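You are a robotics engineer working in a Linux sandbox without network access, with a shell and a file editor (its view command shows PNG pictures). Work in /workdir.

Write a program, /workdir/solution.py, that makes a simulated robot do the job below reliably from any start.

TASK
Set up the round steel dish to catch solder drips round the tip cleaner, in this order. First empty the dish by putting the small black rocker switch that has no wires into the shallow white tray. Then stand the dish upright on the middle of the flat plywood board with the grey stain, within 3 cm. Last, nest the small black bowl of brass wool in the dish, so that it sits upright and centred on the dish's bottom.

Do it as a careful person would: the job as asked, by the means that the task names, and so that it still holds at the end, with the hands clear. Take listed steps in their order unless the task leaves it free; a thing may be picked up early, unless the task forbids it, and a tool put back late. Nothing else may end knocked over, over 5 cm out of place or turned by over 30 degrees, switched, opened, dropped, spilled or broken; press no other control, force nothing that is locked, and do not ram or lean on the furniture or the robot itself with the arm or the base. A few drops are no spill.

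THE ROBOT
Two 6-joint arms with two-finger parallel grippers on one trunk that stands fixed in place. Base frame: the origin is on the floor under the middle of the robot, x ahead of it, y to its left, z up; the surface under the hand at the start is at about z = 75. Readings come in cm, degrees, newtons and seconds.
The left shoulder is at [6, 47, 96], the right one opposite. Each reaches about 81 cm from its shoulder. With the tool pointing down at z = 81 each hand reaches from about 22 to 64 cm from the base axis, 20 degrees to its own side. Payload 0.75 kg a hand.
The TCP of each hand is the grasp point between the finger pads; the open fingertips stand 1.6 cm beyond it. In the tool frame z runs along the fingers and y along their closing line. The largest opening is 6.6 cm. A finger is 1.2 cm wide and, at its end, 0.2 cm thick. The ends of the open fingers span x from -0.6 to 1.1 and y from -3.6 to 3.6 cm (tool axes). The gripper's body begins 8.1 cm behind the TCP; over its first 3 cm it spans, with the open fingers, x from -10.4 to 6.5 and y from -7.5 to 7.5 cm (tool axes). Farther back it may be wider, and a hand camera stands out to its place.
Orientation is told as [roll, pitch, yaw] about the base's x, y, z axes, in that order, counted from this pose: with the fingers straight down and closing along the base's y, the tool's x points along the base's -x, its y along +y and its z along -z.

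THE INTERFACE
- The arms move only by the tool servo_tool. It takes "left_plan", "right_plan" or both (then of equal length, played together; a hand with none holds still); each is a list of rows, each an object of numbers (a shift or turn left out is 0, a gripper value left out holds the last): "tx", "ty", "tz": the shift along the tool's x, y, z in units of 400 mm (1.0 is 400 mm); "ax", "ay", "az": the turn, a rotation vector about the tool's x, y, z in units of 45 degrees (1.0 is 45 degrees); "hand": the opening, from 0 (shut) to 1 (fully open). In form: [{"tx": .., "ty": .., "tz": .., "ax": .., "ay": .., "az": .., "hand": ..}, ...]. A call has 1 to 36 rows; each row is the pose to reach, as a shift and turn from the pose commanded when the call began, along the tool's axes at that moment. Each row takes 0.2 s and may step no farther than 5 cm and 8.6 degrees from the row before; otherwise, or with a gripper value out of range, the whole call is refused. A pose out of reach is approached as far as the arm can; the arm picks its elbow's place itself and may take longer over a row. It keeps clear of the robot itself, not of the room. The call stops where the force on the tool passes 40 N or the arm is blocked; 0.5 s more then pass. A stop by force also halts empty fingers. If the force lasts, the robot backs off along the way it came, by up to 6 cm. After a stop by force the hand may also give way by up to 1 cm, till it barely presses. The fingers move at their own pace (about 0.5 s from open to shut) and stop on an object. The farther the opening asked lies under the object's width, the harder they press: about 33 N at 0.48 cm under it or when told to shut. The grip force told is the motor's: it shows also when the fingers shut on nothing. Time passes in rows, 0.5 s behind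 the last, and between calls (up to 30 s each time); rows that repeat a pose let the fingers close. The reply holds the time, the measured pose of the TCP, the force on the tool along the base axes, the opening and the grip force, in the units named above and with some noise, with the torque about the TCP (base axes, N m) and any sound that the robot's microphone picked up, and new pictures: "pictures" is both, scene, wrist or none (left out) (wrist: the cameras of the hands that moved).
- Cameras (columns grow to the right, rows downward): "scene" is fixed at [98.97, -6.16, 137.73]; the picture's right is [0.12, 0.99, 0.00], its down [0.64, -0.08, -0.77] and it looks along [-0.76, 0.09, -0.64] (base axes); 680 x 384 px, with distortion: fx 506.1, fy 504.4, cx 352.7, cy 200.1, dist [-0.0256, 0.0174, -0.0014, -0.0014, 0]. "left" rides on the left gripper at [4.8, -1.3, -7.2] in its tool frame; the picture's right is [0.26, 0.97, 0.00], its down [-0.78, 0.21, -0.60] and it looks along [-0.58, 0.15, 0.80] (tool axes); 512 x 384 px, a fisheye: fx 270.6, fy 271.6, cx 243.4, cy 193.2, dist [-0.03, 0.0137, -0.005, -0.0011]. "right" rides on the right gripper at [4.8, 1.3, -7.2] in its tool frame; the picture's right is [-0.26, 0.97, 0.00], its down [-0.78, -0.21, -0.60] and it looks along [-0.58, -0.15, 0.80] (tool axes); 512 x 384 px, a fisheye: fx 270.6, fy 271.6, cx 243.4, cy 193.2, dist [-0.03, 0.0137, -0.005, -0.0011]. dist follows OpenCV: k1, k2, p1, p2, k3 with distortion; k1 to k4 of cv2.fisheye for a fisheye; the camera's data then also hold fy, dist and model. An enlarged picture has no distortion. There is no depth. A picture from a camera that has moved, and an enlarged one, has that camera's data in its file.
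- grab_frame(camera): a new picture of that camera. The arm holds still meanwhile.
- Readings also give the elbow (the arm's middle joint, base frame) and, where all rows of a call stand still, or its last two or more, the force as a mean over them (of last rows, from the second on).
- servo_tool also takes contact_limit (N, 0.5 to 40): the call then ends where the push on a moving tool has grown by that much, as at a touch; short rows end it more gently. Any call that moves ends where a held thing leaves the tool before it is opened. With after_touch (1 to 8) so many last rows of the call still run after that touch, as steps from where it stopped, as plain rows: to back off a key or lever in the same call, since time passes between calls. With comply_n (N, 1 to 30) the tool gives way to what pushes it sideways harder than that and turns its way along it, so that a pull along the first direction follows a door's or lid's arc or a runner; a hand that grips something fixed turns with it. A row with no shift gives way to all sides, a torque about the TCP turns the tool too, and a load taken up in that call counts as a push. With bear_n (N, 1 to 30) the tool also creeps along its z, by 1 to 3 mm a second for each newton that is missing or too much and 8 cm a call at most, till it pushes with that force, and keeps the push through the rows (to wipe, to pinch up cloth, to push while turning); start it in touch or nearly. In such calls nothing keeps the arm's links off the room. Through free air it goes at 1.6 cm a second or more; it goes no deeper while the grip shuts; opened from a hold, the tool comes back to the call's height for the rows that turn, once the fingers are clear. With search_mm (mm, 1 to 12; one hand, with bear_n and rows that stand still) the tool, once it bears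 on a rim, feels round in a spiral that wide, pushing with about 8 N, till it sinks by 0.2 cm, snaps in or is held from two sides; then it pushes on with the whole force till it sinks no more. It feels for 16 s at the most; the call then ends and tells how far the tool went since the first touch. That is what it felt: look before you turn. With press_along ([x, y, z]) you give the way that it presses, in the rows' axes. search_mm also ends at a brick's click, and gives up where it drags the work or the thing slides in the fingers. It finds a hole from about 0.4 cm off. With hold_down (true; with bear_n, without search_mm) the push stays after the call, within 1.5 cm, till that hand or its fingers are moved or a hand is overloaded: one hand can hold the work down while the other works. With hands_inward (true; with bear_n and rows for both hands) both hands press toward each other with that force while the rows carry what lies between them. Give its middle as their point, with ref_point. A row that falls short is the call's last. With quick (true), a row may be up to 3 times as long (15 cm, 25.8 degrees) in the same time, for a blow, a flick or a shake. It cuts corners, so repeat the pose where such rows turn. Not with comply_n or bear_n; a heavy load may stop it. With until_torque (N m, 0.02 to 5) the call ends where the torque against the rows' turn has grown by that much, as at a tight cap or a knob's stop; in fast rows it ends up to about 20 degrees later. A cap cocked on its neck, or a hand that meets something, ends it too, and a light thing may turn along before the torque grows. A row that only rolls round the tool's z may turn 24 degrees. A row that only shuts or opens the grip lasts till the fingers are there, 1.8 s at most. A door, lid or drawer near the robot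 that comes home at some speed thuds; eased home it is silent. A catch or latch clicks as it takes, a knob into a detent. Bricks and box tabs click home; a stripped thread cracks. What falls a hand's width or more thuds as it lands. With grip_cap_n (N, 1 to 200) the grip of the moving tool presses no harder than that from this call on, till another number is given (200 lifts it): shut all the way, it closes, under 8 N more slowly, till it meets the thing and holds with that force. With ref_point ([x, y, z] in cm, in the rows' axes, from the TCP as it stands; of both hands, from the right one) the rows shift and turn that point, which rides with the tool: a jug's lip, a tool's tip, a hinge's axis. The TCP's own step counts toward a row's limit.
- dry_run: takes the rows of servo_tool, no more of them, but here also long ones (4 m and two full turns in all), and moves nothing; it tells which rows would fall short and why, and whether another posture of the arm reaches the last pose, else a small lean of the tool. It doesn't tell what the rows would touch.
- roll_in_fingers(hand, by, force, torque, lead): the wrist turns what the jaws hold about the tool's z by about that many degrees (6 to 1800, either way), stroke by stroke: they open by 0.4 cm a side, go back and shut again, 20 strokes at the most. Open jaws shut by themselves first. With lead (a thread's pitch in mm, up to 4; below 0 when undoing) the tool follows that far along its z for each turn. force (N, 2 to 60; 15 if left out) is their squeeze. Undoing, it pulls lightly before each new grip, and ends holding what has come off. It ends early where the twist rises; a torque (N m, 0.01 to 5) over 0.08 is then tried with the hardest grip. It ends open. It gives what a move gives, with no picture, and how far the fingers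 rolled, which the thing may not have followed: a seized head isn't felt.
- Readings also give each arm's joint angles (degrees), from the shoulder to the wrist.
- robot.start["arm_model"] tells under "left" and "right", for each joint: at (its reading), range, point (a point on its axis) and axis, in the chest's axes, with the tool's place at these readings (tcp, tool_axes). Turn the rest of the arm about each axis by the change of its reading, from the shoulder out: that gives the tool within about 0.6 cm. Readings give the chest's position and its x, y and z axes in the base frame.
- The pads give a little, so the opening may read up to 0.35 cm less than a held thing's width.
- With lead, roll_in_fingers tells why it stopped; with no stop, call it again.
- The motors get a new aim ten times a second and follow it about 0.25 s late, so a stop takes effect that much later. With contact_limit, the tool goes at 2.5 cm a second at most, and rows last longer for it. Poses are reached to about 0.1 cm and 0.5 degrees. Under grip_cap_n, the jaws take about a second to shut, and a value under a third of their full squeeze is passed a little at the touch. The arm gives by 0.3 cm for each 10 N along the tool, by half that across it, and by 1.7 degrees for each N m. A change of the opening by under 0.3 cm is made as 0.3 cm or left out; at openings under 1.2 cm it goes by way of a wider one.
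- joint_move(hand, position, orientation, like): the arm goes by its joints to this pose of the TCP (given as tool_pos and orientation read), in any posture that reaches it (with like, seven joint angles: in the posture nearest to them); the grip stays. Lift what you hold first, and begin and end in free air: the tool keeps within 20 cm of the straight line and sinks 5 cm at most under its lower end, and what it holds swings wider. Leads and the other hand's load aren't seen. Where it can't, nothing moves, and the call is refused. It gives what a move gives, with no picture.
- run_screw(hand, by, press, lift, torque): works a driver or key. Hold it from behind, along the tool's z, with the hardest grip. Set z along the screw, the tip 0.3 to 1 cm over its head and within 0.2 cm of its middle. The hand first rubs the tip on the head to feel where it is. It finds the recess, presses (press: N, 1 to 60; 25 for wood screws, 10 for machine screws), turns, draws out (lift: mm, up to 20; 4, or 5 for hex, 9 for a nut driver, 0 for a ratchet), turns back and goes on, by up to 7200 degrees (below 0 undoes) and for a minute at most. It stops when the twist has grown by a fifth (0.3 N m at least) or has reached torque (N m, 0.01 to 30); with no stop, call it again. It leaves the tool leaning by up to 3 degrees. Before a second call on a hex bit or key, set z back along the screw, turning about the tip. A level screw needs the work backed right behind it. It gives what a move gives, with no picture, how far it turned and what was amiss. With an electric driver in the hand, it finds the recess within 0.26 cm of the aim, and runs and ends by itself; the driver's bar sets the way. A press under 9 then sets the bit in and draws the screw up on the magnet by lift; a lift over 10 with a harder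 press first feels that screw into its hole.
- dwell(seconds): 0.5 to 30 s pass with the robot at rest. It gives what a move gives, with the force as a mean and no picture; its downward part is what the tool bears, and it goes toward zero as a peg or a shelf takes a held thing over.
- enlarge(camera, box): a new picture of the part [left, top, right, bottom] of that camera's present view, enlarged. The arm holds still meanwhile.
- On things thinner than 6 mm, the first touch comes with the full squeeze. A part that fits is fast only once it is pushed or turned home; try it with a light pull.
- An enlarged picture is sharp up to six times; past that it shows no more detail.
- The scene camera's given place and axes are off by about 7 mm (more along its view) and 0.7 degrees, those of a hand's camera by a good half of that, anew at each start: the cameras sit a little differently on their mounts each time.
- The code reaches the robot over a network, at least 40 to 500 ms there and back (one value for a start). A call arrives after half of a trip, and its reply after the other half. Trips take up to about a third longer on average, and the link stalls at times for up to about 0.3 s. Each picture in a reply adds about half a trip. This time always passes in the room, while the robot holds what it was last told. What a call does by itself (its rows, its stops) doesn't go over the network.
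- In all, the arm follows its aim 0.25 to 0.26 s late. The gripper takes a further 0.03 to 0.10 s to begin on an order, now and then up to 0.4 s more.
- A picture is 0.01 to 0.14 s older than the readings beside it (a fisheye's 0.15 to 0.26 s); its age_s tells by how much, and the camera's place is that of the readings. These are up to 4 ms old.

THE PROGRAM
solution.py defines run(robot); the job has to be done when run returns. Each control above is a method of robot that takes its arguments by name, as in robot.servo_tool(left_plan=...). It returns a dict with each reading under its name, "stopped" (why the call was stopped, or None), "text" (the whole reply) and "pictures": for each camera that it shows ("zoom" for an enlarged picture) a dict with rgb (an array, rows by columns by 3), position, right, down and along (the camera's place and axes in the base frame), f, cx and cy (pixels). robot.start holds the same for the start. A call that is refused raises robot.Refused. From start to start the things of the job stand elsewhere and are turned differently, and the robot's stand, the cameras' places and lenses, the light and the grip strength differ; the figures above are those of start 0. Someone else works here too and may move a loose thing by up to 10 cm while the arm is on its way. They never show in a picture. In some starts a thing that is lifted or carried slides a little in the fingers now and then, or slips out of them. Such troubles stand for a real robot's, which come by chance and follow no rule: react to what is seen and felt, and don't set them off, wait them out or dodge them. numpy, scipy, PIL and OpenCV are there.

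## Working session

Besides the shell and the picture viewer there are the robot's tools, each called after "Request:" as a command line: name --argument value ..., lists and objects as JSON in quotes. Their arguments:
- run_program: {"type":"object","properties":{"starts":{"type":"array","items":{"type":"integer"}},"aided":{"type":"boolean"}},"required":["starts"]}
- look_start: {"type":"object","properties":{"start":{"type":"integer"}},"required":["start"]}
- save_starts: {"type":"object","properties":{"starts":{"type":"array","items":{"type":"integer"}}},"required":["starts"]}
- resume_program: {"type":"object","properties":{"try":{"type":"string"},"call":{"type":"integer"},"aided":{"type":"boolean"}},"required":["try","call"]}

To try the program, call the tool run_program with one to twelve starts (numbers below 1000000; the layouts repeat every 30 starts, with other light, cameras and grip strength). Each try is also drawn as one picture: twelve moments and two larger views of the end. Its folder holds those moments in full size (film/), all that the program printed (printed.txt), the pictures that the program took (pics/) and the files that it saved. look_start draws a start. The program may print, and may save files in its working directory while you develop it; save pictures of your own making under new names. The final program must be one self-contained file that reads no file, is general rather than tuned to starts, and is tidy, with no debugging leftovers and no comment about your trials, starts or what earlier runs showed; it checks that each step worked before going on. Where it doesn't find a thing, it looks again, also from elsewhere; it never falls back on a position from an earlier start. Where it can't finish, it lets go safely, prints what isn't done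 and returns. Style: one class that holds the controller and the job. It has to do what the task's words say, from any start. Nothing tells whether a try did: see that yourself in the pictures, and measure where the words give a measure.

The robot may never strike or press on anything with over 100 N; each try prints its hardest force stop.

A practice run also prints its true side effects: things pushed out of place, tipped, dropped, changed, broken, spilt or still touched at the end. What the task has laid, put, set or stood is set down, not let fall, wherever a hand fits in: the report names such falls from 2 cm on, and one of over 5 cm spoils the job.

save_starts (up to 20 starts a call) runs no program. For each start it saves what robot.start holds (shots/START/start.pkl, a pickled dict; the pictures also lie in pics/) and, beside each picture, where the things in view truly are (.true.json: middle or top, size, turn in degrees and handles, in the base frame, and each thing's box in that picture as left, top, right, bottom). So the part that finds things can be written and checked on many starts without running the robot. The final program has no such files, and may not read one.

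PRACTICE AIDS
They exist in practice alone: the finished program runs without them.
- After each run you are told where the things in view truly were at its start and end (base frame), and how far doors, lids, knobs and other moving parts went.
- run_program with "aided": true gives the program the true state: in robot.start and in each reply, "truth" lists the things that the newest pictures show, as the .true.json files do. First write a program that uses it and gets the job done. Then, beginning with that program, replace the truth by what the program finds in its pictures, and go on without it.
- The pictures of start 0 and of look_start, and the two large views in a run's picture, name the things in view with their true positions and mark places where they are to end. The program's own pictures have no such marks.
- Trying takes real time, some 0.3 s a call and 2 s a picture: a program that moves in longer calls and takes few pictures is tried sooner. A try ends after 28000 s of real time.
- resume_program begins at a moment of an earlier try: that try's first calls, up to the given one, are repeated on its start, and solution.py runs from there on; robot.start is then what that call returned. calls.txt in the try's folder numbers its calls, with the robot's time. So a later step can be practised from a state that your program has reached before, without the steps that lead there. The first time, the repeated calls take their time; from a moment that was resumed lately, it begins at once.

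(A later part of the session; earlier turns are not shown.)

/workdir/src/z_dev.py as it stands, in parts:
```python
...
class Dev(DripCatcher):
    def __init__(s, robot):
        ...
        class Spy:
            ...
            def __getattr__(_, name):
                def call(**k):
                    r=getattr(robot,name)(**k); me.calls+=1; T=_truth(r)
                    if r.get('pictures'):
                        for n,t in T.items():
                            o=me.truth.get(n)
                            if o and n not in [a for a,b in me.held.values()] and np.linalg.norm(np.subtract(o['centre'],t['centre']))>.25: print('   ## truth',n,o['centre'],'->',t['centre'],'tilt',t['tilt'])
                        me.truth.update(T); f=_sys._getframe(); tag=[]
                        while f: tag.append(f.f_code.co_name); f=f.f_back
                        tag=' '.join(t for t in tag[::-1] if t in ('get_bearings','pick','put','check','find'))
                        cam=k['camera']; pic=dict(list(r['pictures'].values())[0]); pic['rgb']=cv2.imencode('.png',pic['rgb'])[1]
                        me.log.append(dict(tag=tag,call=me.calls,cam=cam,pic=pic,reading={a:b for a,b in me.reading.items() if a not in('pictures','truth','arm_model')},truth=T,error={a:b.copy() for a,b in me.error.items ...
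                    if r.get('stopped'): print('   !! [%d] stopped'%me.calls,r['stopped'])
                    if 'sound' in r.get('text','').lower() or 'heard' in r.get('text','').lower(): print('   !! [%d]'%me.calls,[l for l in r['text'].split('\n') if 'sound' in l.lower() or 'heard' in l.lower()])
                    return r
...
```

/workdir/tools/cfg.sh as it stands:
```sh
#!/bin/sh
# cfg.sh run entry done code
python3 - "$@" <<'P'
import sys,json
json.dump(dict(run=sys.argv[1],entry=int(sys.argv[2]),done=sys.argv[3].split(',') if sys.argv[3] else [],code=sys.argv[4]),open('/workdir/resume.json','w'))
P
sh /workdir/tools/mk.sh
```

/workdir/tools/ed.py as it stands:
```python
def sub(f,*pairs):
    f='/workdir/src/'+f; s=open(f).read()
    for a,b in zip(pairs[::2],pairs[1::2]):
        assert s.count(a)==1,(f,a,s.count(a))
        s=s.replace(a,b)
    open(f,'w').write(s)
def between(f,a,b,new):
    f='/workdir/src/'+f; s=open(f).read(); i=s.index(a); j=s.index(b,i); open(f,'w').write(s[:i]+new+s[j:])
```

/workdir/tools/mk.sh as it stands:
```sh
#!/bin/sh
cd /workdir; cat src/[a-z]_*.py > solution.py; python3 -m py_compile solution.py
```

```bash
cd /workdir && head -c 14000 runs/022_start12/printed.txt | cut -c1-230
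```

```text
  [0|-1] carry True [ 55.44 -10.02  80.83] err [0. 0. 0. 0. 0. 0.] q [36. 57. 47.  1. 65.  2.] F [26.9, 20.3, -6.6] w 6.11
  [1|0] hold bowl 1.00/0.74 slid [ 0.03 -0.    0.01 -0.02 -0.04  0.02] tilt 0.4 off [ 0.23 -0.03  0.1 ] true tilt 0
  [1|0] see right dish None 0.00/0.00
  [2|1] see scene dish True 0.66/0.29 [ 36.15 -12.69  77.  ] tilt 0  off [ 0.55 -0.09  0.25] true tilt 0
   !! [3] stopped stopped in row 19 (right hand): the held thing left the tool; the commanded pose is now the measured one
  [4|1] grip right 6.6 200 -> 6.59 0.1
  [5|1] grip right 6.6 200 -> 6.59 0.0
  [5|1] carry False [ 36.03 -12.57  80.64] err [ 3.95  0.58  5.66  1.2  -1.72 -2.51] q [46. 25. 95.  0. 47.  1.] F [2.6, 2.1, 0.9] w 6.59
   ## truth dish [35.6, -12.6, 78.8] -> [35.2, -12.7, 78.8] tilt 0
   ## truth bowl [55.3, -9.9, 78.9] -> [42.9, -13.1, 80.0] tilt 56
  [6|2] see scene dish True 0.72/0.56 [ 35.81 -12.74  77.01] tilt 0  off [ 0.61 -0.04  0.26] true tilt 0
  [7|3] see scene bowl False 0.38/0.72 0.51/0.96 0.51/0.96
  [8|3] move right [ 36.63 -15.34  92.03] lean 3 err [-0.11 -0.19 -0.61 -0.49  0.39  0.02] q [46. 19. 93.  0. 67.  1.] F [1.8, 1.3, -8.2] w 6.59
  [10|4] move right [ 26. -30. 102.] lean 0 err [-0.13  0.18  0.41  0.68 -0.56  0.14] q [ 40. -18. 116.   0.  83.   1.] F [8.6, 9.5, 2.4] w 6.59
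  [11|4] move left [35.14 -3.32 92.97] lean 18 err [ 0.21  0.18 -0.46  0.76  0.06  0.26] q [60. 36. 64.  0. 63.  4.] F [-10.1, 19.1, -2.7] w 6.59
  [13|5] move left [ 26.  30. 102.] lean 0 err [-0.07 -0.45  0.5  -1.02 -0.35 -0.31] q [ 41. -18. 116.   1.  82.   4.] F [9.2, -8.2, 2.1] w 6.59
  [14|6] FALLEN True [ 41.98 -12.92  79.15] tilt 55 [ 0.82 -0.02] off [ 0.22  0.15 -0.05] true tilt 56 5.5s
  [14|6] PLAN bowl right q 0 lean 42 strain 1.4 gap 0.84 0.6s
  [15|6] move right [ 50.58 -16.25  88.58] lean 42 err [-1.89 -0.88 -1.07 -2.76  3.   -0.22] q [ 23.  70.  19.  36. 120.  -2.] F [0.7, 0.3, 3.6] w 6.59
  [16|7] see right board True 0.71/0.73 [ 37.13 -12.9   75.  ] tilt 0  off [0.23 0.2  0.  ] true tilt 0
  [16|7] see right dish True 0.73/0.62 [ 35.62 -12.69  76.99] tilt 0  off [0.42 0.01 0.24] true tilt 0
  [16|7] see right bowl True 0.99/1.00 [ 42.02 -12.95  79.55] tilt 56 [ 0.83 -0.06] off [0.28 0.07 0.33] true tilt 56
  [17|7] grip right 6.6 200 -> 6.59 0.0
  [18|7] move right [ 47.49 -14.78  84.72] lean 44 err [ 0.41  0.02  1.99  0.76 -1.47 -0.13] q [ 25.  62.  36.  37. 107.  -9.] F [9.7, 3.9, 1.2] w 6.59
  [18|7] trim False 0 err [ 0.41  0.02  1.99  0.76 -1.47 -0.13] q [ 25.  62.  36.  37. 107.  -9.] F [9.7, 3.9, 1.2] w 6.59
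  [19|8] see right board True 0.79/0.59 [ 37.24 -12.89  75.  ] tilt 0  off [0.34 0.21 0.  ] true tilt 0
  [19|8] see right bowl True 0.94/1.00 [ 42.11 -12.91  79.5 ] tilt 56 [ 0.83 -0.05] off [0.36 0.11 0.29] true tilt 56
  [20|9] see scene dish None 0.52/0.21 0.49/0.22 0.52/0.24 0.49/0.22 0.52/0.24
  [21|9] move right [ 32.41 -16.41  92.03] lean 3 err [  0.08  -0.16 -10.87  -0.78   1.57  -0.04] q [ 48.  24. 108.   1.  48.  -0.] F [12.0, 10.6, -7.1] w 6.59
   ## truth dish [35.2, -12.7, 78.8] -> [33.0, -13.3, 78.8] tilt 0
   ## truth bowl [42.9, -13.1, 80.0] -> [41.2, -13.1, 78.2] tilt 0
  [22|10] see right dish True 0.11/0.61 0.96/0.65 [ 33.21 -13.36  76.77] tilt 0  off [ 0.21 -0.06  0.02] true tilt 0
  [23|10] move right [ 32.45 -16.71  86.  ] lean 2 err [-2.46 -0.75 -0.91  0.18 -0.11 -0.01] q [ 50.  16. 112.   1.  52.   2.] F [9.5, 9.9, -6.2] w 6.59
  [24|10] move right [ 38.53 -16.29  92.03] lean 3 err [-4.5  -2.04  1.72 -2.23  1.91  0.8 ] q [46. 12. 98.  0. 71.  3.] F [0.6, 1.8, -8.5] w 6.59
  [26|11] move right [ 26. -30. 102.] lean 0 err [-2.63 -0.8  -6.06  2.16 -1.95 -0.1 ] q [ 42. -21. 131.   1.  68.   3.] F [8.2, 9.8, -0.6] w 6.59
  [27|11] move left [36.48 -3.58 93.29] lean 21 err [-0.02  0.53 -0.41  1.02  0.49  0.21] q [59. 36. 65.  1. 61.  4.] F [-10.5, 18.0, -2.6] w 6.59
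  [29|12] move left [ 26.  30. 102.] lean 0 err [ 0.06 -0.53  0.53 -0.94 -0.41 -0.31] q [ 41. -18. 116.   1.  82.   4.] F [8.1, -8.2, 2.5] w 6.59
  [30|13] FALLEN True [ 41.47 -12.88  77.11] tilt 3 [0.05 0.01] off [0.34 0.23 0.31] true tilt 0 5.1s
  [30|13] PLAN bowl right q 0 lean 3 strain 0.0 gap 0.66 0.8s
  [31|13] move right [ 42.31 -12.64  89.98] lean 3 err [-0.68 -0.34 14.18 -0.27  0.46 -0.37] q [ 43.  32.  47.   2. 105.  10.] F [-18.5, -17.0, -10.3] w 6.59
  [32|14] see right board True 1.00/0.64 [ 37.15 -13.    75.  ] tilt 0  off [0.25 0.1  0.  ] true tilt 0
  [32|14] see right bowl None 0.58/1.00 0.36/1.00 0.36/1.00
  [33|15] see scene board True 0.75/1.00 [ 37.21 -13.08  75.  ] tilt 0  off [0.31 0.02 0.  ] true tilt 0
  [34|16] see scene dish True 0.79/1.00 [ 33.36 -13.28  76.77] tilt 0  off [0.46 0.02 0.02] true tilt 0
  [34|16] PLAN dish right q 0 lean 11 strain 0.1 gap 1.59 0.4s
  [35|16] move right [27.5  -8.9  90.17] lean 11 err [ 9.26  3.49 -4.05 -0.57 -0.39 -0.16] q [ 58.  40.  70. -12.  74.   9.] F [-4.1, -7.4, 3.3] w 6.59
  [36|17] see right board True 0.87/0.55 [ 37.13 -13.11  75.  ] tilt 0  off [ 0.23 -0.01  0.  ] true tilt 0
  [36|17] see right dish True 1.00/0.42 [ 33.28 -13.23  76.65] tilt 0  off [ 0.38  0.07 -0.1 ] true tilt 0
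  [37|17] grip right 2.6 200 -> 2.6 0.0
  [38|17] move right [28.41 -9.39 84.65] lean 11 err [ 1.49  0.6  -5.07 -0.16 -0.29  0.3 ] q [ 63.  34.  93. -14.  56.  18.] F [8.3, 15.3, -6.1] w 2.6
  [38|17] trim False 0 err [ 1.49  0.6  -5.07 -0.16 -0.29  0.3 ] q [ 63.  34.  93. -14.  56.  18.] F [8.3, 15.3, -6.1] w 2.6
  [39|18] see right board False 0.38/0.52
  [39|18] see right dish True 1.00/0.53 [ 33.23 -13.27  76.64] tilt 0  off [ 0.33  0.03 -0.11] true tilt 0
  [40|18] move right [28.85 -8.04 86.  ] lean 11 err [-3.13 -1.16 -1.45  0.25  0.    0.08] q [ 67.  26.  98. -12.  61.  21.] F [6.9, 14.0, -6.5] w 2.6
   ## truth dish [32.9, -13.3, 78.8] -> [32.6, -13.0, 78.8] tilt 0
  [41|19] see scene board True 0.75/1.00 [ 37.2  -13.07  75.  ] tilt 0  off [0.3  0.03 0.  ] true tilt 0
  [42|19] move right [25.49 -9.04 86.  ] lean 11 err [-0.78 -0.26 -0.42  0.09 -0.04  0.09] q [ 69.  24.  99. -12.  62.  22.] F [7.7, 15.3, -6.4] w 2.6
  [43|19] move right [ 30.14 -17.09  92.03] lean 3 err [-3.45 -1.6   0.02 -0.09  0.08  0.01] q [ 54.   3. 114.   0.  61.   4.] F [7.6, 12.7, -3.0] w 2.6
  [44|20] see right dish True 1.00/0.42 [ 32.72 -13.06  76.85] tilt 0  off [ 0.12 -0.06  0.1 ] true tilt 0
  [44|20] PLAN dish right q 0 lean 11 strain 0.1 gap 1.67 0.4s
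  [45|20] move right [27.   -8.6  90.25] lean 11 err [ 0.68  0.31  2.51 -0.68  0.14 -0.09] q [ 65.  22.  86. -11.  76.  16.] F [-6.1, -15.7, -2.6] w 2.6
  [46|21] see right board True 0.76/0.73 [ 37.2  -13.02  74.99] tilt 0  off [ 0.3   0.08 -0.01] true tilt 0
  [46|21] see right dish True 0.98/0.90 [ 32.84 -12.92  76.69] tilt 0  off [ 0.24  0.08 -0.06] true tilt 0
  [47|21] grip right 2.6 200 -> 2.6 0.1
  [48|21] move right [27.97 -9.08 84.7 ] lean 11 err [ 4.04  1.51  1.3  -0.17  0.33 -0.26] q [ 61.  31.  84. -12.  68.  13.] F [-7.9, -12.8, 2.0] w 2.6
  [48|21] trim False 0 err [ 4.04  1.51  1.3  -0.17  0.33 -0.26] q [ 61.  31.  84. -12.  68.  13.] F [-7.9, -12.8, 2.0] w 2.6
  [49|22] see right board None 0.53/0.57 0.50/0.57 0.50/0.57
  [49|22] see right dish True 0.98/0.64 [ 32.88 -12.99  76.67] tilt 0  off [ 0.28  0.01 -0.08] true tilt 0
  [50|23] see scene board True 0.78/0.96 [ 37.19 -13.08  74.99] tilt 0  off [ 0.29  0.02 -0.01] true tilt 0
  [51|23] move right [ 29.83 -16.85  92.03] lean 3 err [-2.69 -0.79 -4.01  0.67 -0.41  0.55] q [ 54.   8. 116.   0.  53.   3.] F [8.2, 12.8, -2.6] w 2.6
  [52|24] see right dish True 0.83/0.33 [ 32.68 -12.97  76.75] tilt 0  off [0.08 0.04 0.  ] true tilt 0
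  [52|24] PLAN dish right q 0 lean 11 strain 0.1 gap 1.58 0.4s
  [53|24] move right [26.97 -8.51 90.15] lean 11 err [-0.92 -0.72  1.35 -0.65  0.19 -0.07] q [ 67.  20.  92. -11.  73.  18.] F [-5.2, -14.4, -1.4] w 2.6
  [54|25] see right board True 0.88/0.75 [ 37.19 -12.99  74.99] tilt 0  off [ 0.29  0.11 -0.01] true tilt 0
  [54|25] see right dish True 0.98/0.82 [ 32.82 -12.89  76.69] tilt 0  off [ 0.22  0.11 -0.06] true tilt 0
  [55|25] grip right 2.6 200 -> 2.6 0.0
  [56|25] move right [27.95 -9.05 84.7 ] lean 11 err [ 2.91  1.18  2.06 -0.13  0.21 -0.25] q [ 62.  29.  86. -12.  68.  14.] F [-7.4, -12.0, 2.5] w 2.6
  [56|25] trim False 0 err [ 2.91  1.18  2.06 -0.13  0.21 -0.25] q [ 62.  29.  86. -12.  68.  14.] F [-7.4, -12.0, 2.5] w 2.6
  [57|26] see right board True 0.64/0.59 [ 37.23 -13.16  74.98] tilt 0  off [ 0.33 -0.06 -0.02] true tilt 0
  [57|26] see right dish True 0.98/0.71 [ 32.88 -12.99  76.66] tilt 0  off [ 0.28  0.01 -0.09] true tilt 0
  [58|27] see scene board True 0.75/1.00 [ 37.19 -13.07  74.98] tilt 0  off [ 0.29  0.03 -0.02] true tilt 0
  [59|27] move right [ 29.83 -16.85  92.03] lean 3 err [-2.48 -0.9  -3.05  0.74 -0.48  0.45] q [ 54.   7. 115.   0.  55.   3.] F [7.9, 11.5, -2.9] w 2.6
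  [60|28] see right dish True 0.90/0.36 [ 32.71 -12.94  76.78] tilt 0  off [0.11 0.06 0.03] true tilt 0
  [60|28] PLAN dish right q 0 lean 11 strain 0.1 gap 1.62 0.4s
  [61|28] move right [26.99 -8.48 90.18] lean 11 err [-0.6  -0.36  1.57 -0.51  0.21 -0.27] q [ 67.  21.  90. -11.  74.  18.] F [-5.6, -14.9, -0.8] w 2.6
  [62|29] see right board True 0.86/0.77 [ 37.24 -13.04  74.98] tilt 0  off [ 0.34  0.06 -0.02] true tilt 0
  [62|29] see right dish True 0.98/0.85 [ 32.85 -12.92  76.71] tilt 0  off [ 0.25  0.08 -0.04] true tilt 0
  [63|29] grip right 2.6 200 -> 2.6 0.1
  [64|29] move right [27.98 -9.08 84.72] lean 11 err [ 3.24  1.3   1.69 -0.03  0.01  0.06] q [ 62.  30.  86. -12.  67.  14.] F [-7.8, -12.2, 2.6] w 2.6
  [64|29] trim False 0 err [ 3.24  1.3   1.69 -0.03  0.01  0.06] q [ 62.  30.  86. -12.  67.  14.] F [-7.8, -12.2, 2.6] w 2.6
  [65|30] see right board None 0.56/0.57 0.47/0.57 0.47/0.57
  [65|30] see right dish True 0.94/0.67 [ 32.88 -12.96  76.66] tilt 0  off [ 0.28  0.04 -0.09] true tilt 0
  [66|31] see scene board True 0.75/1.00 [ 37.19 -13.07  74.98] tilt 0  off [ 0.29  0.03 -0.02] true tilt 0
  [67|31] move right [ 29.83 -16.82  92.03] lean 3 err [-2.54 -0.76 -3.42  0.37 -0.3   0.52] q [ 54.   8. 115.   0.  55.   3.] F [7.9, 12.9, -2.5] w 2.6
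  [68|32] see right dish True 0.94/0.38 [ 32.69 -13.05  76.78] tilt 0  off [ 0.09 -0.05  0.03] true tilt 0
  [68|32] PLAN dish right q 0 lean 11 strain 0.1 gap 1.62 0.4s
  [69|32] move right [26.97 -8.59 90.18] lean 11 err [-0.93 -0.54  1.43 -0.16  0.35 -0.57] q [ 67.  20.  92. -11.  73.  18.] F [-4.1, -14.4, -2.8] w 2.6
  [70|33] see right board True 0.98/0.75 [ 37.22 -13.1   74.98] tilt 0  off [ 0.32  0.   -0.02] true tilt 0
  [70|33] see right dish True 0.98/0.83 [ 32.8  -12.95  76.78] tilt 0  off [0.2  0.06 0.03] true tilt 0
  [71|33] grip right 2.6 200 -> 2.6 0.1
  [72|33] move right [27.93 -9.1  84.78] lean 11 err [ 3.17  1.03  2.13 -0.17 -0.01  0.16] q [ 62.  29.  87. -12.  68.  14.] F [-7.4, -13.2, 1.6] w 2.6
  [72|33] trim False 0 err [ 3.17  1.03  2.13 -0.17 -0.01  0.16] q [ 62.  29.  87. -12.  68.  14.] F [-7.4, -13.2, 1.6] w 2.6
  [73|34] see right board True 0.79/0.59 [ 37.26 -13.11  74.97] tilt 0  off [ 0.36 -0.01 -0.03] true tilt 0
  [73|34] see right dish True 1.00/0.71 [ 32.87 -12.97  76.67] tilt 0  off [ 0.27  0.03 -0.08] true tilt 0
  [74|35] see scene board True 0.75/1.00 [ 37.18 -13.07  74.97] tilt 0  off [ 0.28  0.03 -0.03] true tilt 0
  [75|35] move right [ 29.82 -16.84  92.03] lean 3 err [-2.35 -0.43 -3.27  0.44 -0.22  0.43] q [ 54.   8. 114.   0.  55.   3.] F [8.3, 13.1, -3.2] w 2.6
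  [76|36] see right dish True 0.97/0.43 [ 32.75 -13.01  76.78] tilt 0  off [ 0.15 -0.01  0.03] true tilt 0
  [76|36] PLAN dish right q 0 lean 11 strain 0.1 gap 1.63 0.4s
  [77|36] move right [27.03 -8.55 90.18] lean 11 err [-0.73 -0.57  1.35 -0.02  0.36 -0.46] q [ 66.  20.  91. -11.  73.  18.] F [-5.8, -14.7, -1.4] w 2.6
  [78|37] see right board True 0.90/0.75 [ 37.19 -13.02  74.96] tilt 0  off [ 0.29  0.08 -0.04] true tilt 0
  [78|37] see right dish True 0.98/0.83 [ 32.82 -12.92  76.7 ] tilt 0  off [ 0.22  0.08 -0.05] true tilt 0
  [79|37] grip right 2.6 200 -> 2.6 0.1
  [80|37] move right [27.95 -9.08 84.7 ] lean 11 err [ 3.21  1.31  1.99 -0.16 -0.49  0.07] q [ 62.  30.  86. -12.  68.  14.] F [-2.0, -3.9, 3.1] w 2.6
  [80|37] trim False 0 err [ 3.21  1.31  1.99 -0.16 -0.49  0.07] q [ 62.  30.  86. -12.  68.  14.] F [-2.0, -3.9, 3.1] w 2.6
  [81|38] see right board True 0.64/0.59 [ 37.22 -13.13  74.96] tilt 0  off [ 0.32 -0.03 -0.04] true tilt 0
  [81|38] see right dish True 0.96/0.68 [ 32.86 -12.95  76.66] tilt 0  off [ 0.26  0.05 -0.09] true tilt 0
  [82|39] see scene board True 0.75/1.00 [ 37.18 -13.06  74.96] tilt 0  off [ 0.28  0.04 -0.04] true tilt 0
  [83|39] move right [ 29.81 -16.82  92.03] lean 3 err [-2.46 -0.7  -3.56  0.48 -0.01  0.3 ] q [ 54.   8. 115.   0.  54.   3.] F [8.2, 12.7, -3.2] w 2.6
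  [84|40] see right dish True 0.94/0.38 [ 32.69 -13.03  76.74] tilt 0  off [ 0.09 -0.03 -0.01] true tilt 0
  [84|40] PLAN dish right q 0 lean 11 strain 0.1 gap 1.60 0.4s
  [85|40] move right [26.97 -8.57 90.14] lean 11 err [-0.78 -0.73  1.29 -0.42  0.17 -0.25] q [ 67.  20.  92. -11.  73.  18.] F [-5.7, -14.7, -0.6] w 2.6
  [86|41] see right board True 0.98/0.75 [ 37.23 -13.01  74.96] tilt 0  off [ 0.33  0.09 -0.04] true tilt 0
  [86|41] see right dish True 0.95/0.83 [ 32.82 -12.87  76.77] tilt 0  off [0.22 0.13 0.02] true tilt 0
  [87|41] grip right 2.6 200 -> 2.6 0.0
  [88|41] move right [27.95 -9.03 84.77] lean 11 err [ 2.95  1.16  2.24 -0.02  0.03 -0.23] q [ 62.  29.  86. -12.  68.  14.] F [-8.8, -13.6, 1.9] w 2.6
  [88|41] trim False 0 err [ 2.95  1.16  2.24 -0.02  0.03 -0.23] q [ 62.  29.  86. -12.  68.  14.] F [-8.8, -13.6, 1.9] w 2.6
  [89|42] see right board True 0.76/0.59 [ 37.22 -13.12  74.95] tilt 0  off [ 0.32 -0.02 -0.05] true tilt 0
  [89|42] see right dish True 1.00/0.69 [ 32.85 -12.98  76.65] tilt 0  off [ 0.25  0.02 -0.1 ] true tilt 0
  [90|43] see scene board True 0.75/1.00 [ 37.17 -13.06  74.95] tilt 0  off [ 0.27  0.04 -0.05] true tilt 0
  [91|43] move right [ 29.81 -16.84  
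```

View /workdir/runs/022_start12/film.png

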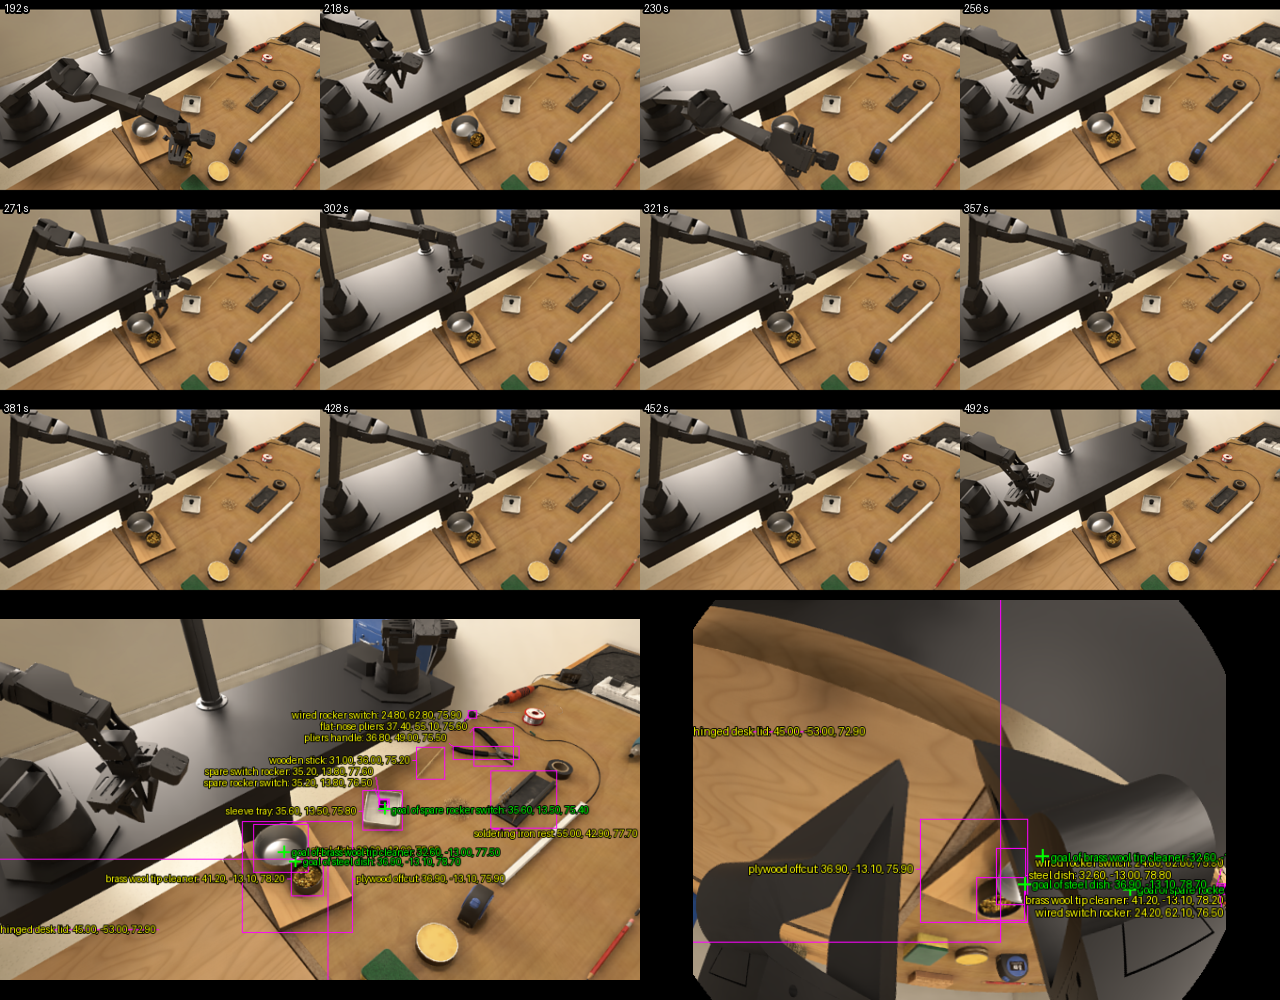

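```bash
cd /workdir && ls runs/022_start12; sed -n 130,146p runs/022_start12/calls.txt | cut -c1-400; head -3 runs/022_start12/calls.txt | cut -c1-300; grep -rh "short" runs/*/calls.txt runs/*/printed.txt | cut -c1-300 | sort | uniq -c | sort -rn | head
```

```text
calls.txt
film
film.png
log.pkl
pics
printed.txt
solution.py
130 203.5 s servo_tool
131 203.7 s grab_frame
132 207.2 s servo_tool
133 212.4 s servo_tool
134 212.6 s grab_frame
135 217.9 s servo_tool
136 218.1 s enlarge
137 228.7 s servo_tool
138 228.9 s grab_frame
139 230.1 s servo_tool
140 233.1 s servo_tool
141 233.4 s grab_frame
142 233.6 s enlarge
143 236.9 s servo_tool
144 237.0 s grab_frame
145 240.0 s servo_tool
146 242.2 s servo_tool
1 1.0 s servo_tool
2 4.2 s servo_tool
3 5.2 s servo_tool
      1 left hand would fall short: row 1 (row 1: joint 2 at its end (1 is at the shoulder); short by 1.7 cm and 6.0 degrees; no clear posture reaches the last pose from here; it does with the tool turned by [-20.0, -22.0, 0.0] degrees about the base axes)
```

```bash
cd /workdir/tools && python3 - <<'E'
from ed import *
sub('z_dev.py',"                    if r.get('stopped'):","""                    if name=='servo_tool' and any(w in r.get('text','') for w in ('short','commanded','reach')) and not r.get('stopped'): print('   !! [%d]'%me.calls,r['text'].split('\\ntime')[0][:600])
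                    if r.get('stopped'):""")
E
sh cfg.sh 022_start12 6 switch,dish "s.place['bowl']=_OLD[1][7]['place']['bowl']; s.pick('bowl'); print(s.reading['text']); s.park('right'); print(s.reading['text']); raise RuntimeError('x')"
```

```text
(no output)
```

Request:
resume_program --try "022_start12" --call 136 --aided true

```text
start 12: the program ran to its end; ended at 243 s after 14 calls; force stops 0; side effects: tip cleaner tipped; picture: runs/023_start12/film.png
truly, at the start (base frame, cm): spare rocker switch middle [53.0, 5.0, 76.5], turned -90.0 degrees; sleeve tray top [35.6, 13.5, 75.4], turned 130.0 degrees; steel dish middle [53.0, 5.0, 77.0], turned -90.0 degrees; plywood offcut middle [36.9, -13.1, 75.9], turned -13.0 degrees; brass wool tip cleaner middle [55.1, -10.1, 76.4], turned -28.0 degrees; sleeve tray middle [35.6, 13.5, 75.8], turned 130.0 degrees; spare switch rocker middle [53.0, 5.0, 77.6], turned to -8.0 degrees (shut -8.0, open 8.0); sponge middle [66.0, -14.0, 76.6]; wooden stick middle [31.0, 36.0, 75.2], turned -76.0 degrees; wax tin middle [66.0, -3.0, 76.0], turned -90.0 degrees; tape measure middle [66.0, 8.0, 78.3], turned -80.0 degrees
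truly, at the end (base frame, cm): spare rocker switch middle [35.2, 13.8, 76.5], turned -104.0 degrees; sleeve tray top [35.6, 13.5, 75.4], turned 130.0 degrees; steel dish middle [35.2, -12.7, 78.8], turned -115.0 degrees; plywood offcut middle [36.9, -13.1, 75.9], turned -13.0 degrees; brass wool tip cleaner middle [42.9, -13.1, 80.0], turned 17.0 degrees; wooden stick middle [31.0, 36.0, 75.2], turned -76.0 degrees; spare switch rocker middle [35.2, 13.8, 77.6], turned to -8.0 degrees (shut -8.0, open 8.0); sleeve tray middle [35.6, 13.5, 75.8], turned 130.0 degrees; pliers handle middle [36.8, 49.0, 75.5], turned to 41.0 degrees (shut 0.0, open 44.0); flat-nose pliers middle [37.4, 55.1, 75.6], turned -90.0 degrees; wired switch rocker middle [24.2, 62.1, 76.5], turned to -8.0 degrees (shut -8.0, open 8.0); soldering iron rest middle [55.0, 42.9, 77.7], turned -86.0 degrees; wired rocker switch middle [24.8, 62.8, 75.9], turned -36.0 degrees; switch feed wire middle [23.7, 62.7, 74.1]; hinged desk lid middle [45.0, -53.0, 72.9], turned to -0.0 degrees (shut 0.0, open 80.0); threaded heat-shrink sleeve middle [23.0, 62.6, 73.2], turned 165.0 degrees
truly, parts that move: spare switch rocker turns from -8 (shut) to 8 (open) degrees: -8 at the start, -8 to -8 on the way, -8 at the end; pliers handle turns from 0 (shut) to 44 (open) degrees: 41 at the start, 41 to 41 on the way, 41 at the end; wired switch rocker turns from -8 (shut) to 8 (open) degrees: -8 at the start, -8 to -8 on the way, -8 at the end; hinged desk lid turns from 0 (shut) to 80 (open) degrees: -0 at the start, -0 to -0 on the way, -0 at the end
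9, 13.3, -5.0] w 6.59
  [10|0] trim False 6 err [ 0.91  0.38  0.4  -0.23 -0.46  0.07] q [ 25.  67.  29.  37. 109.  -7.] F [-29.0, -13.1, 2.3] w 6.59
  [11|1] see right board True 0.77/0.55 [ 37.25 -12.92  75.  ] tilt 0  off [0.35 0.18 0.  ] true tilt 0
  [11|1] see right bowl True 0.99/1.00 [ 42.13 -12.94  79.5 ] tilt 56 [ 0.83 -0.05] off [0.4  0.09 0.28] true tilt 56
  [12|1] move right [ 49.13 -14.87  86.  ] lean 43 err [-0.78 -0.18 -0.6  -0.33  1.07  0.15] q [ 25.  67.  28.  37. 111.  -6.] F [-21.4, -8.7, -0.8] w 6.59
time: 236.0
left_tool_pos: [25.52, 29.67, 102.25]
left_orientation: [-1.3, -0.2, -36.8]
left_ft_force: [8.5, -8.6, 1.7]
left_wrist_torque: [-0.26, -0.25, 0.04]
left_grip_width: 6.59
left_grasp_force: 0.0
left_joint angles: [40.6, -18.1, 0.0, 116.1, 1.3, 81.8, 3.6]
left_elbow: [3.21, 49.42, 126.4]
right_tool_pos: [48.12, -15.35, 85.44]
right_orientation: [41.5, 17.2, 42.9]
right_ft_force: [-21.4, -8.7, -0.8]
right_wrist_torque: [-0.02, -0.33, -0.18]
right_grip_width: 6.59
right_grasp_force: 0.1
right_joint angles: [24.7, 66.9, 0.0, 28.0, 36.8, 110.8, -6.3]
right_elbow: [33.19, -34.49, 102.3]
right joints allow a turn about the tool's z of: [180.0, -160.0]
chest position: [-0.0, -0.0, 96.0]
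chest axes: [[1.0, 0.0, 0.0], [0.0, 1.0, 0.0], [0.0, 0.0, 1.0]]
  [13|1] move right [ 26. -30. 102.] lean 0 err [ -4.45  -1.89 -13.91   0.68  -0.97  -0.03] q [ 44. -16. 144.   0.  52.   5.] F [9.7, 7.5, -1.6] w 6.59
time: 240.7
left_tool_pos: [25.52, 29.67, 102.25]
left_orientation: [-1.3, -0.2, -36.8]
left_ft_force: [8.8, -8.6, 2.1]
left_wrist_torque: [-0.26, -0.21, 0.05]
left_grip_width: 6.59
left_grasp_force: 0.1
left_joint angles: [40.6, -18.1, 0.0, 116.1, 1.3, 81.8, 3.6]
left_elbow: [3.21, 49.42, 126.4]
right_tool_pos: [21.31, -32.12, 88.06]
right_orientation: [0.0, 0.1, 39.1]
right_ft_force: [9.7, 7.5, -1.6]
right_wrist_torque: [-0.16, 0.34, -0.03]
right_grip_width: 6.59
right_grasp_force: 0.1
right_joint angles: [44.1, -15.5, 0.0, 143.5, 0.0, 52.2, 4.9]
right_elbow: [4.4, -48.6, 126.5]
right joints allow a turn about the tool's z of: [170.0, -180.0]
chest position: [-0.0, -0.0, 96.0]
chest axes: [[1.0, 0.0, 0.0], [0.0, 1.0, 0.0], [0.0, 0.0, 1.0]]
Stopped: x
  [14|1] move right [ 26. -30. 102.] lean 0 err [-6.45 -2.6  -0.1  -1.17  1.26  0.03] q [ 46. -29. 125.   0.  87.   7.] F [4.0, 1.0, -8.0] w 6.59
switch to tray: done
dish to board: done
bowl to dish: NOT done
TRUE dish-board 1.75 bowl-dish 7.71 switch-tray 0.50 tilts [0, 56, 0] calls 14 pics 2
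```

```bash
cd /workdir && head -12 runs/023_start12/printed.txt | cut -c1-260
```

```text
  [0|-1] PLAN bowl right q 0 lean 42 strain 1.4 gap 0.84 0.6s
   !! [1] time: 223.4
left_tool_pos: [25.53, 29.66, 102.25]
left_orientation: [-1.3, -0.2, -36.8]
left_ft_force: [9.2, -8.5, 2.2]
left_wrist_torque: [-0.25, -0.23, 0.03]
left_grip_width: 6.59
left_grasp_force: 0.0
left_joint angles: [40.6, -18.1, 0.0, 116.1, 1.3, 81.8, 3.6]
left_elbow: [3.21, 49.42, 126.4]
right_tool_pos: [47.38, -18.07, 85.93]
right_orientation: [42.6, 25.1, 44.7]
```

```bash
cd /workdir && sed -i "s/print('   !! \[%d\]'%me.calls,r\['text'\].split('\\\\ntime')\[0\]\[:600\])/print('   !! [%d]'%me.calls,[l[:500] for l in r['text'].split('\\\\n') if any(w in l for w in ('short','commanded','reach'))])/" src/z_dev.py && grep -n "'short'" src/z_dev.py | cut -c1-100; grep -v "^left_\|^right_\|^chest" runs/023_start12/printed.txt | cut -c1-300 | head -40
```

```text
24:                    if name=='servo_tool' and any(w in r.get('text','') for w in ('short','comman
  [0|-1] PLAN bowl right q 0 lean 42 strain 1.4 gap 0.84 0.6s
   !! [1] time: 223.4
right ha
  [1|-1] move right [ 50.58 -16.25  88.58] lean 42 err [-2.99 -1.5  -2.72 -4.27  7.96 -0.05] q [ 23.  70.  23.  37. 120.  -2.] F [7.1, 3.3, 2.5] w 6.59
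  [2|0] see right board None 0.60/0.71 0.60/0.71 0.60/0.71
  [2|0] see right dish True 0.71/0.72 [ 35.57 -12.69  76.89] tilt 0  off [0.37 0.01 0.14] true tilt 0
  [2|0] see right bowl True 0.95/0.89 [ 41.98 -12.95  79.37] tilt 56 [ 0.83 -0.05] off [0.24 0.07 0.15] true tilt 56
  [3|0] grip right 6.6 200 -> 6.59 0.0
  [4|0] move right [ 47.41 -14.76  84.58] lean 43 err [-0.45 -0.27  0.96  0.13 -0.38 -0.18] q [ 25.  59.  42.  36. 104. -11.] F [30.9, 13.3, -5.0] w 6.59
  [10|0] trim False 6 err [ 0.91  0.38  0.4  -0.23 -0.46  0.07] q [ 25.  67.  29.  37. 109.  -7.] F [-29.0, -13.1, 2.3] w 6.59
  [11|1] see right board True 0.77/0.55 [ 37.25 -12.92  75.  ] tilt 0  off [0.35 0.18 0.  ] true tilt 0
  [11|1] see right bowl True 0.99/1.00 [ 42.13 -12.94  79.5 ] tilt 56 [ 0.83 -0.05] off [0.4  0.09 0.28] true tilt 56
  [12|1] move right [ 49.13 -14.87  86.  ] lean 43 err [-0.78 -0.18 -0.6  -0.33  1.07  0.15] q [ 25.  67.  28.  37. 111.  -6.] F [-21.4, -8.7, -0.8] w 6.59
time: 236.0
right joints allow a turn about the tool's z of: [180.0, -160.0]
  [13|1] move right [ 26. -30. 102.] lean 0 err [ -4.45  -1.89 -13.91   0.68  -0.97  -0.03] q [ 44. -16. 144.   0.  52.   5.] F [9.7, 7.5, -1.6] w 6.59
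time: 240.7
right joints allow a turn about the tool's z of: [170.0, -180.0]
Stopped: x
  [14|1] move right [ 26. -30. 102.] lean 0 err [-6.45 -2.6  -0.1  -1.17  1.26  0.03] q [ 46. -29. 125.   0.  87.   7.] F [4.0, 1.0, -8.0] w 6.59
switch to tray: done
dish to board: done
bowl to dish: NOT done
TRUE dish-board 1.75 bowl-dish 7.71 switch-tray 0.50 tilts [0, 56, 0] calls 14 pics 2
```

```bash
cd /workdir/tools && sh cfg.sh 022_start12 6 switch,dish "s.place['bowl']=_OLD[1][7]['place']['bowl']; h,g=s.plan('bowl'); G=s.place['bowl']@g@frame(-10*UP); s.move(h,G,2.5); print(s.reading['text'][-900:]); print(s.reading.keys()); print(difference(s.aim[h],s.told_pose(h))); s.grip(h,OPEN); print(difference(s.aim[h],s.told_pose(h))); s.aim[h]=s.told_pose(h); s.park(h); raise RuntimeError('x')"
```

```text
(no output)
```

Request:
resume_program --try "022_start12" --call 136 --aided false

```text
start 12: the program ran to its end; ended at 229 s after 3 calls; force stops 0; side effects: tip cleaner tipped; picture: runs/024_start12/film.png
truly, at the start (base frame, cm): spare rocker switch middle [53.0, 5.0, 76.5], turned -90.0 degrees; sleeve tray top [35.6, 13.5, 75.4], turned 130.0 degrees; steel dish middle [53.0, 5.0, 77.0], turned -90.0 degrees; plywood offcut middle [36.9, -13.1, 75.9], turned -13.0 degrees; brass wool tip cleaner middle [55.1, -10.1, 76.4], turned -28.0 degrees; sleeve tray middle [35.6, 13.5, 75.8], turned 130.0 degrees; spare switch rocker middle [53.0, 5.0, 77.6], turned to -8.0 degrees (shut -8.0, open 8.0); sponge middle [66.0, -14.0, 76.6]; wooden stick middle [31.0, 36.0, 75.2], turned -76.0 degrees; wax tin middle [66.0, -3.0, 76.0], turned -90.0 degrees; tape measure middle [66.0, 8.0, 78.3], turned -80.0 degrees
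truly, at the end (base frame, cm): spare rocker switch middle [35.2, 13.8, 76.5], turned -104.0 degrees; sleeve tray top [35.6, 13.5, 75.4], turned 130.0 degrees; steel dish middle [35.2, -12.7, 78.8], turned -115.0 degrees; plywood offcut middle [36.9, -13.1, 75.9], turned -13.0 degrees; brass wool tip cleaner middle [42.9, -13.1, 80.0], turned 17.0 degrees; wooden stick middle [31.0, 36.0, 75.2], turned -76.0 degrees; spare switch rocker middle [35.2, 13.8, 77.6], turned to -8.0 degrees (shut -8.0, open 8.0); sleeve tray middle [35.6, 13.5, 75.8], turned 130.0 degrees; pliers handle middle [36.8, 49.0, 75.5], turned to 41.0 degrees (shut 0.0, open 44.0); flat-nose pliers middle [37.4, 55.1, 75.6], turned -90.0 degrees; wired switch rocker middle [24.2, 62.1, 76.5], turned to -8.0 degrees (shut -8.0, open 8.0); soldering iron rest middle [55.0, 42.9, 77.7], turned -86.0 degrees; hinged desk lid middle [45.0, -53.0, 72.9], turned to -0.0 degrees (shut 0.0, open 80.0); wired rocker switch middle [24.8, 62.8, 75.9], turned -36.0 degrees; switch feed wire middle [23.7, 62.7, 74.1]; threaded heat-shrink sleeve middle [23.0, 62.6, 73.2], turned 165.0 degrees
truly, parts that move: spare switch rocker turns from -8 (shut) to 8 (open) degrees: -8 at the start, -8 to -8 on the way, -8 at the end; pliers handle turns from 0 (shut) to 44 (open) degrees: 41 at the start, 41 to 41 on the way, 41 at the end; wired switch rocker turns from -8 (shut) to 8 (open) degrees: -8 at the start, -8 to -8 on the way, -8 at the end; hinged desk lid turns from 0 (shut) to 80 (open) degrees: -0 at the start, -0 to -0 on the way, -0 at the end
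  [0|-1] PLAN bowl right q 0 lean 42 strain 1.4 gap 0.84 0.6s
   !! [1] ['right hand out of reach, approached as far as the arm can: row 20 (row 20: joint 2 at its end (1 is at the shoulder); short by 0.8 cm and 3.0 degrees)']
  [1|-1] move right [ 50.58 -16.25  88.58] lean 42 err [-2.98 -1.46 -2.6  -4.2   7.89 -0.15] q [ 23.  70.  23.  37. 120.  -2.] F [5.9, 2.7, 3.2] w 6.59
223.4
left_tool_pos: [25.53, 29.66, 102.25]
left_orientation: [-1.3, -0.2, -36.8]
left_ft_force: [9.2, -8.5, 2.2]
left_wrist_torque: [-0.25, -0.23, 0.03]
left_grip_width: 6.59
left_grasp_force: 0.0
left_joint angles: [40.6, -18.1, 0.0, 116.1, 1.3, 81.8, 3.6]
left_elbow: [3.21, 49.42, 126.4]
right_tool_pos: [47.39, -18.03, 86.05]
right_orientation: [42.6, 25.0, 44.6]
right_ft_force: [5.9, 2.7, 3.2]
right_wrist_torque: [-0.11, 0.22, 0.14]
right_grip_width: 6.59
right_grasp_force: 0.2
right_joint angles: [23.2, 69.8, 0.0, 22.9, 36.7, 120.3, -2.2]
right_elbow: [33.79, -35.09, 100.8]
right hand out of reach, approached as far as the arm can: row 20 (row 20: joint 2 at its end (1 is at the shoulder); short by 0.8 cm and 3.0 degrees)
right joints allow a turn about the tool's z of: [170.0, -170.0]
chest position: [-0.0, -0.0, 96.0]
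chest axes: [[1.0, 0.0, 0.0], [0.0, 1.0, 0.0], [0.0, 0.0, 1.0]]
dict_keys(['stopped', 'text', 'time', 'left_tool_pos', 'left_orientation', 'left_ft_force', 'left_wrist_torque', 'left_grip_width', 'left_grasp_force', 'left_joint angles', 'left_elbow', 'right_tool_pos', 'right_orientation', 'right_ft_force', 'right_wrist_torque', 'right_grip_width', 'right_grasp_force', 'right_joint angles', 'right_elbow', 'right hand out of reach, approached as far as the arm can', "right joints allow a turn about the tool's z of", 'chest position', 'chest axes', 'pictures'])
[ -4.99  -2.18  -6.56 -10.83  26.43  -0.01]
  [2|-1] grip right 6.6 200 -> 6.59 0.1
[ -4.96  -2.17  -6.51 -10.76  26.35  -0.02]
  [3|-1] move right [ 26. -30. 102.] lean 0 err [ 0.12  0.09  0.25  0.29 -0.1  -0.16] q [ 40. -17. 115.   0.  83.   1.] F [10.4, 6.9, 1.8] w 6.59
Stopped: x
switch to tray: done
dish to board: done
bowl to dish: NOT done
```

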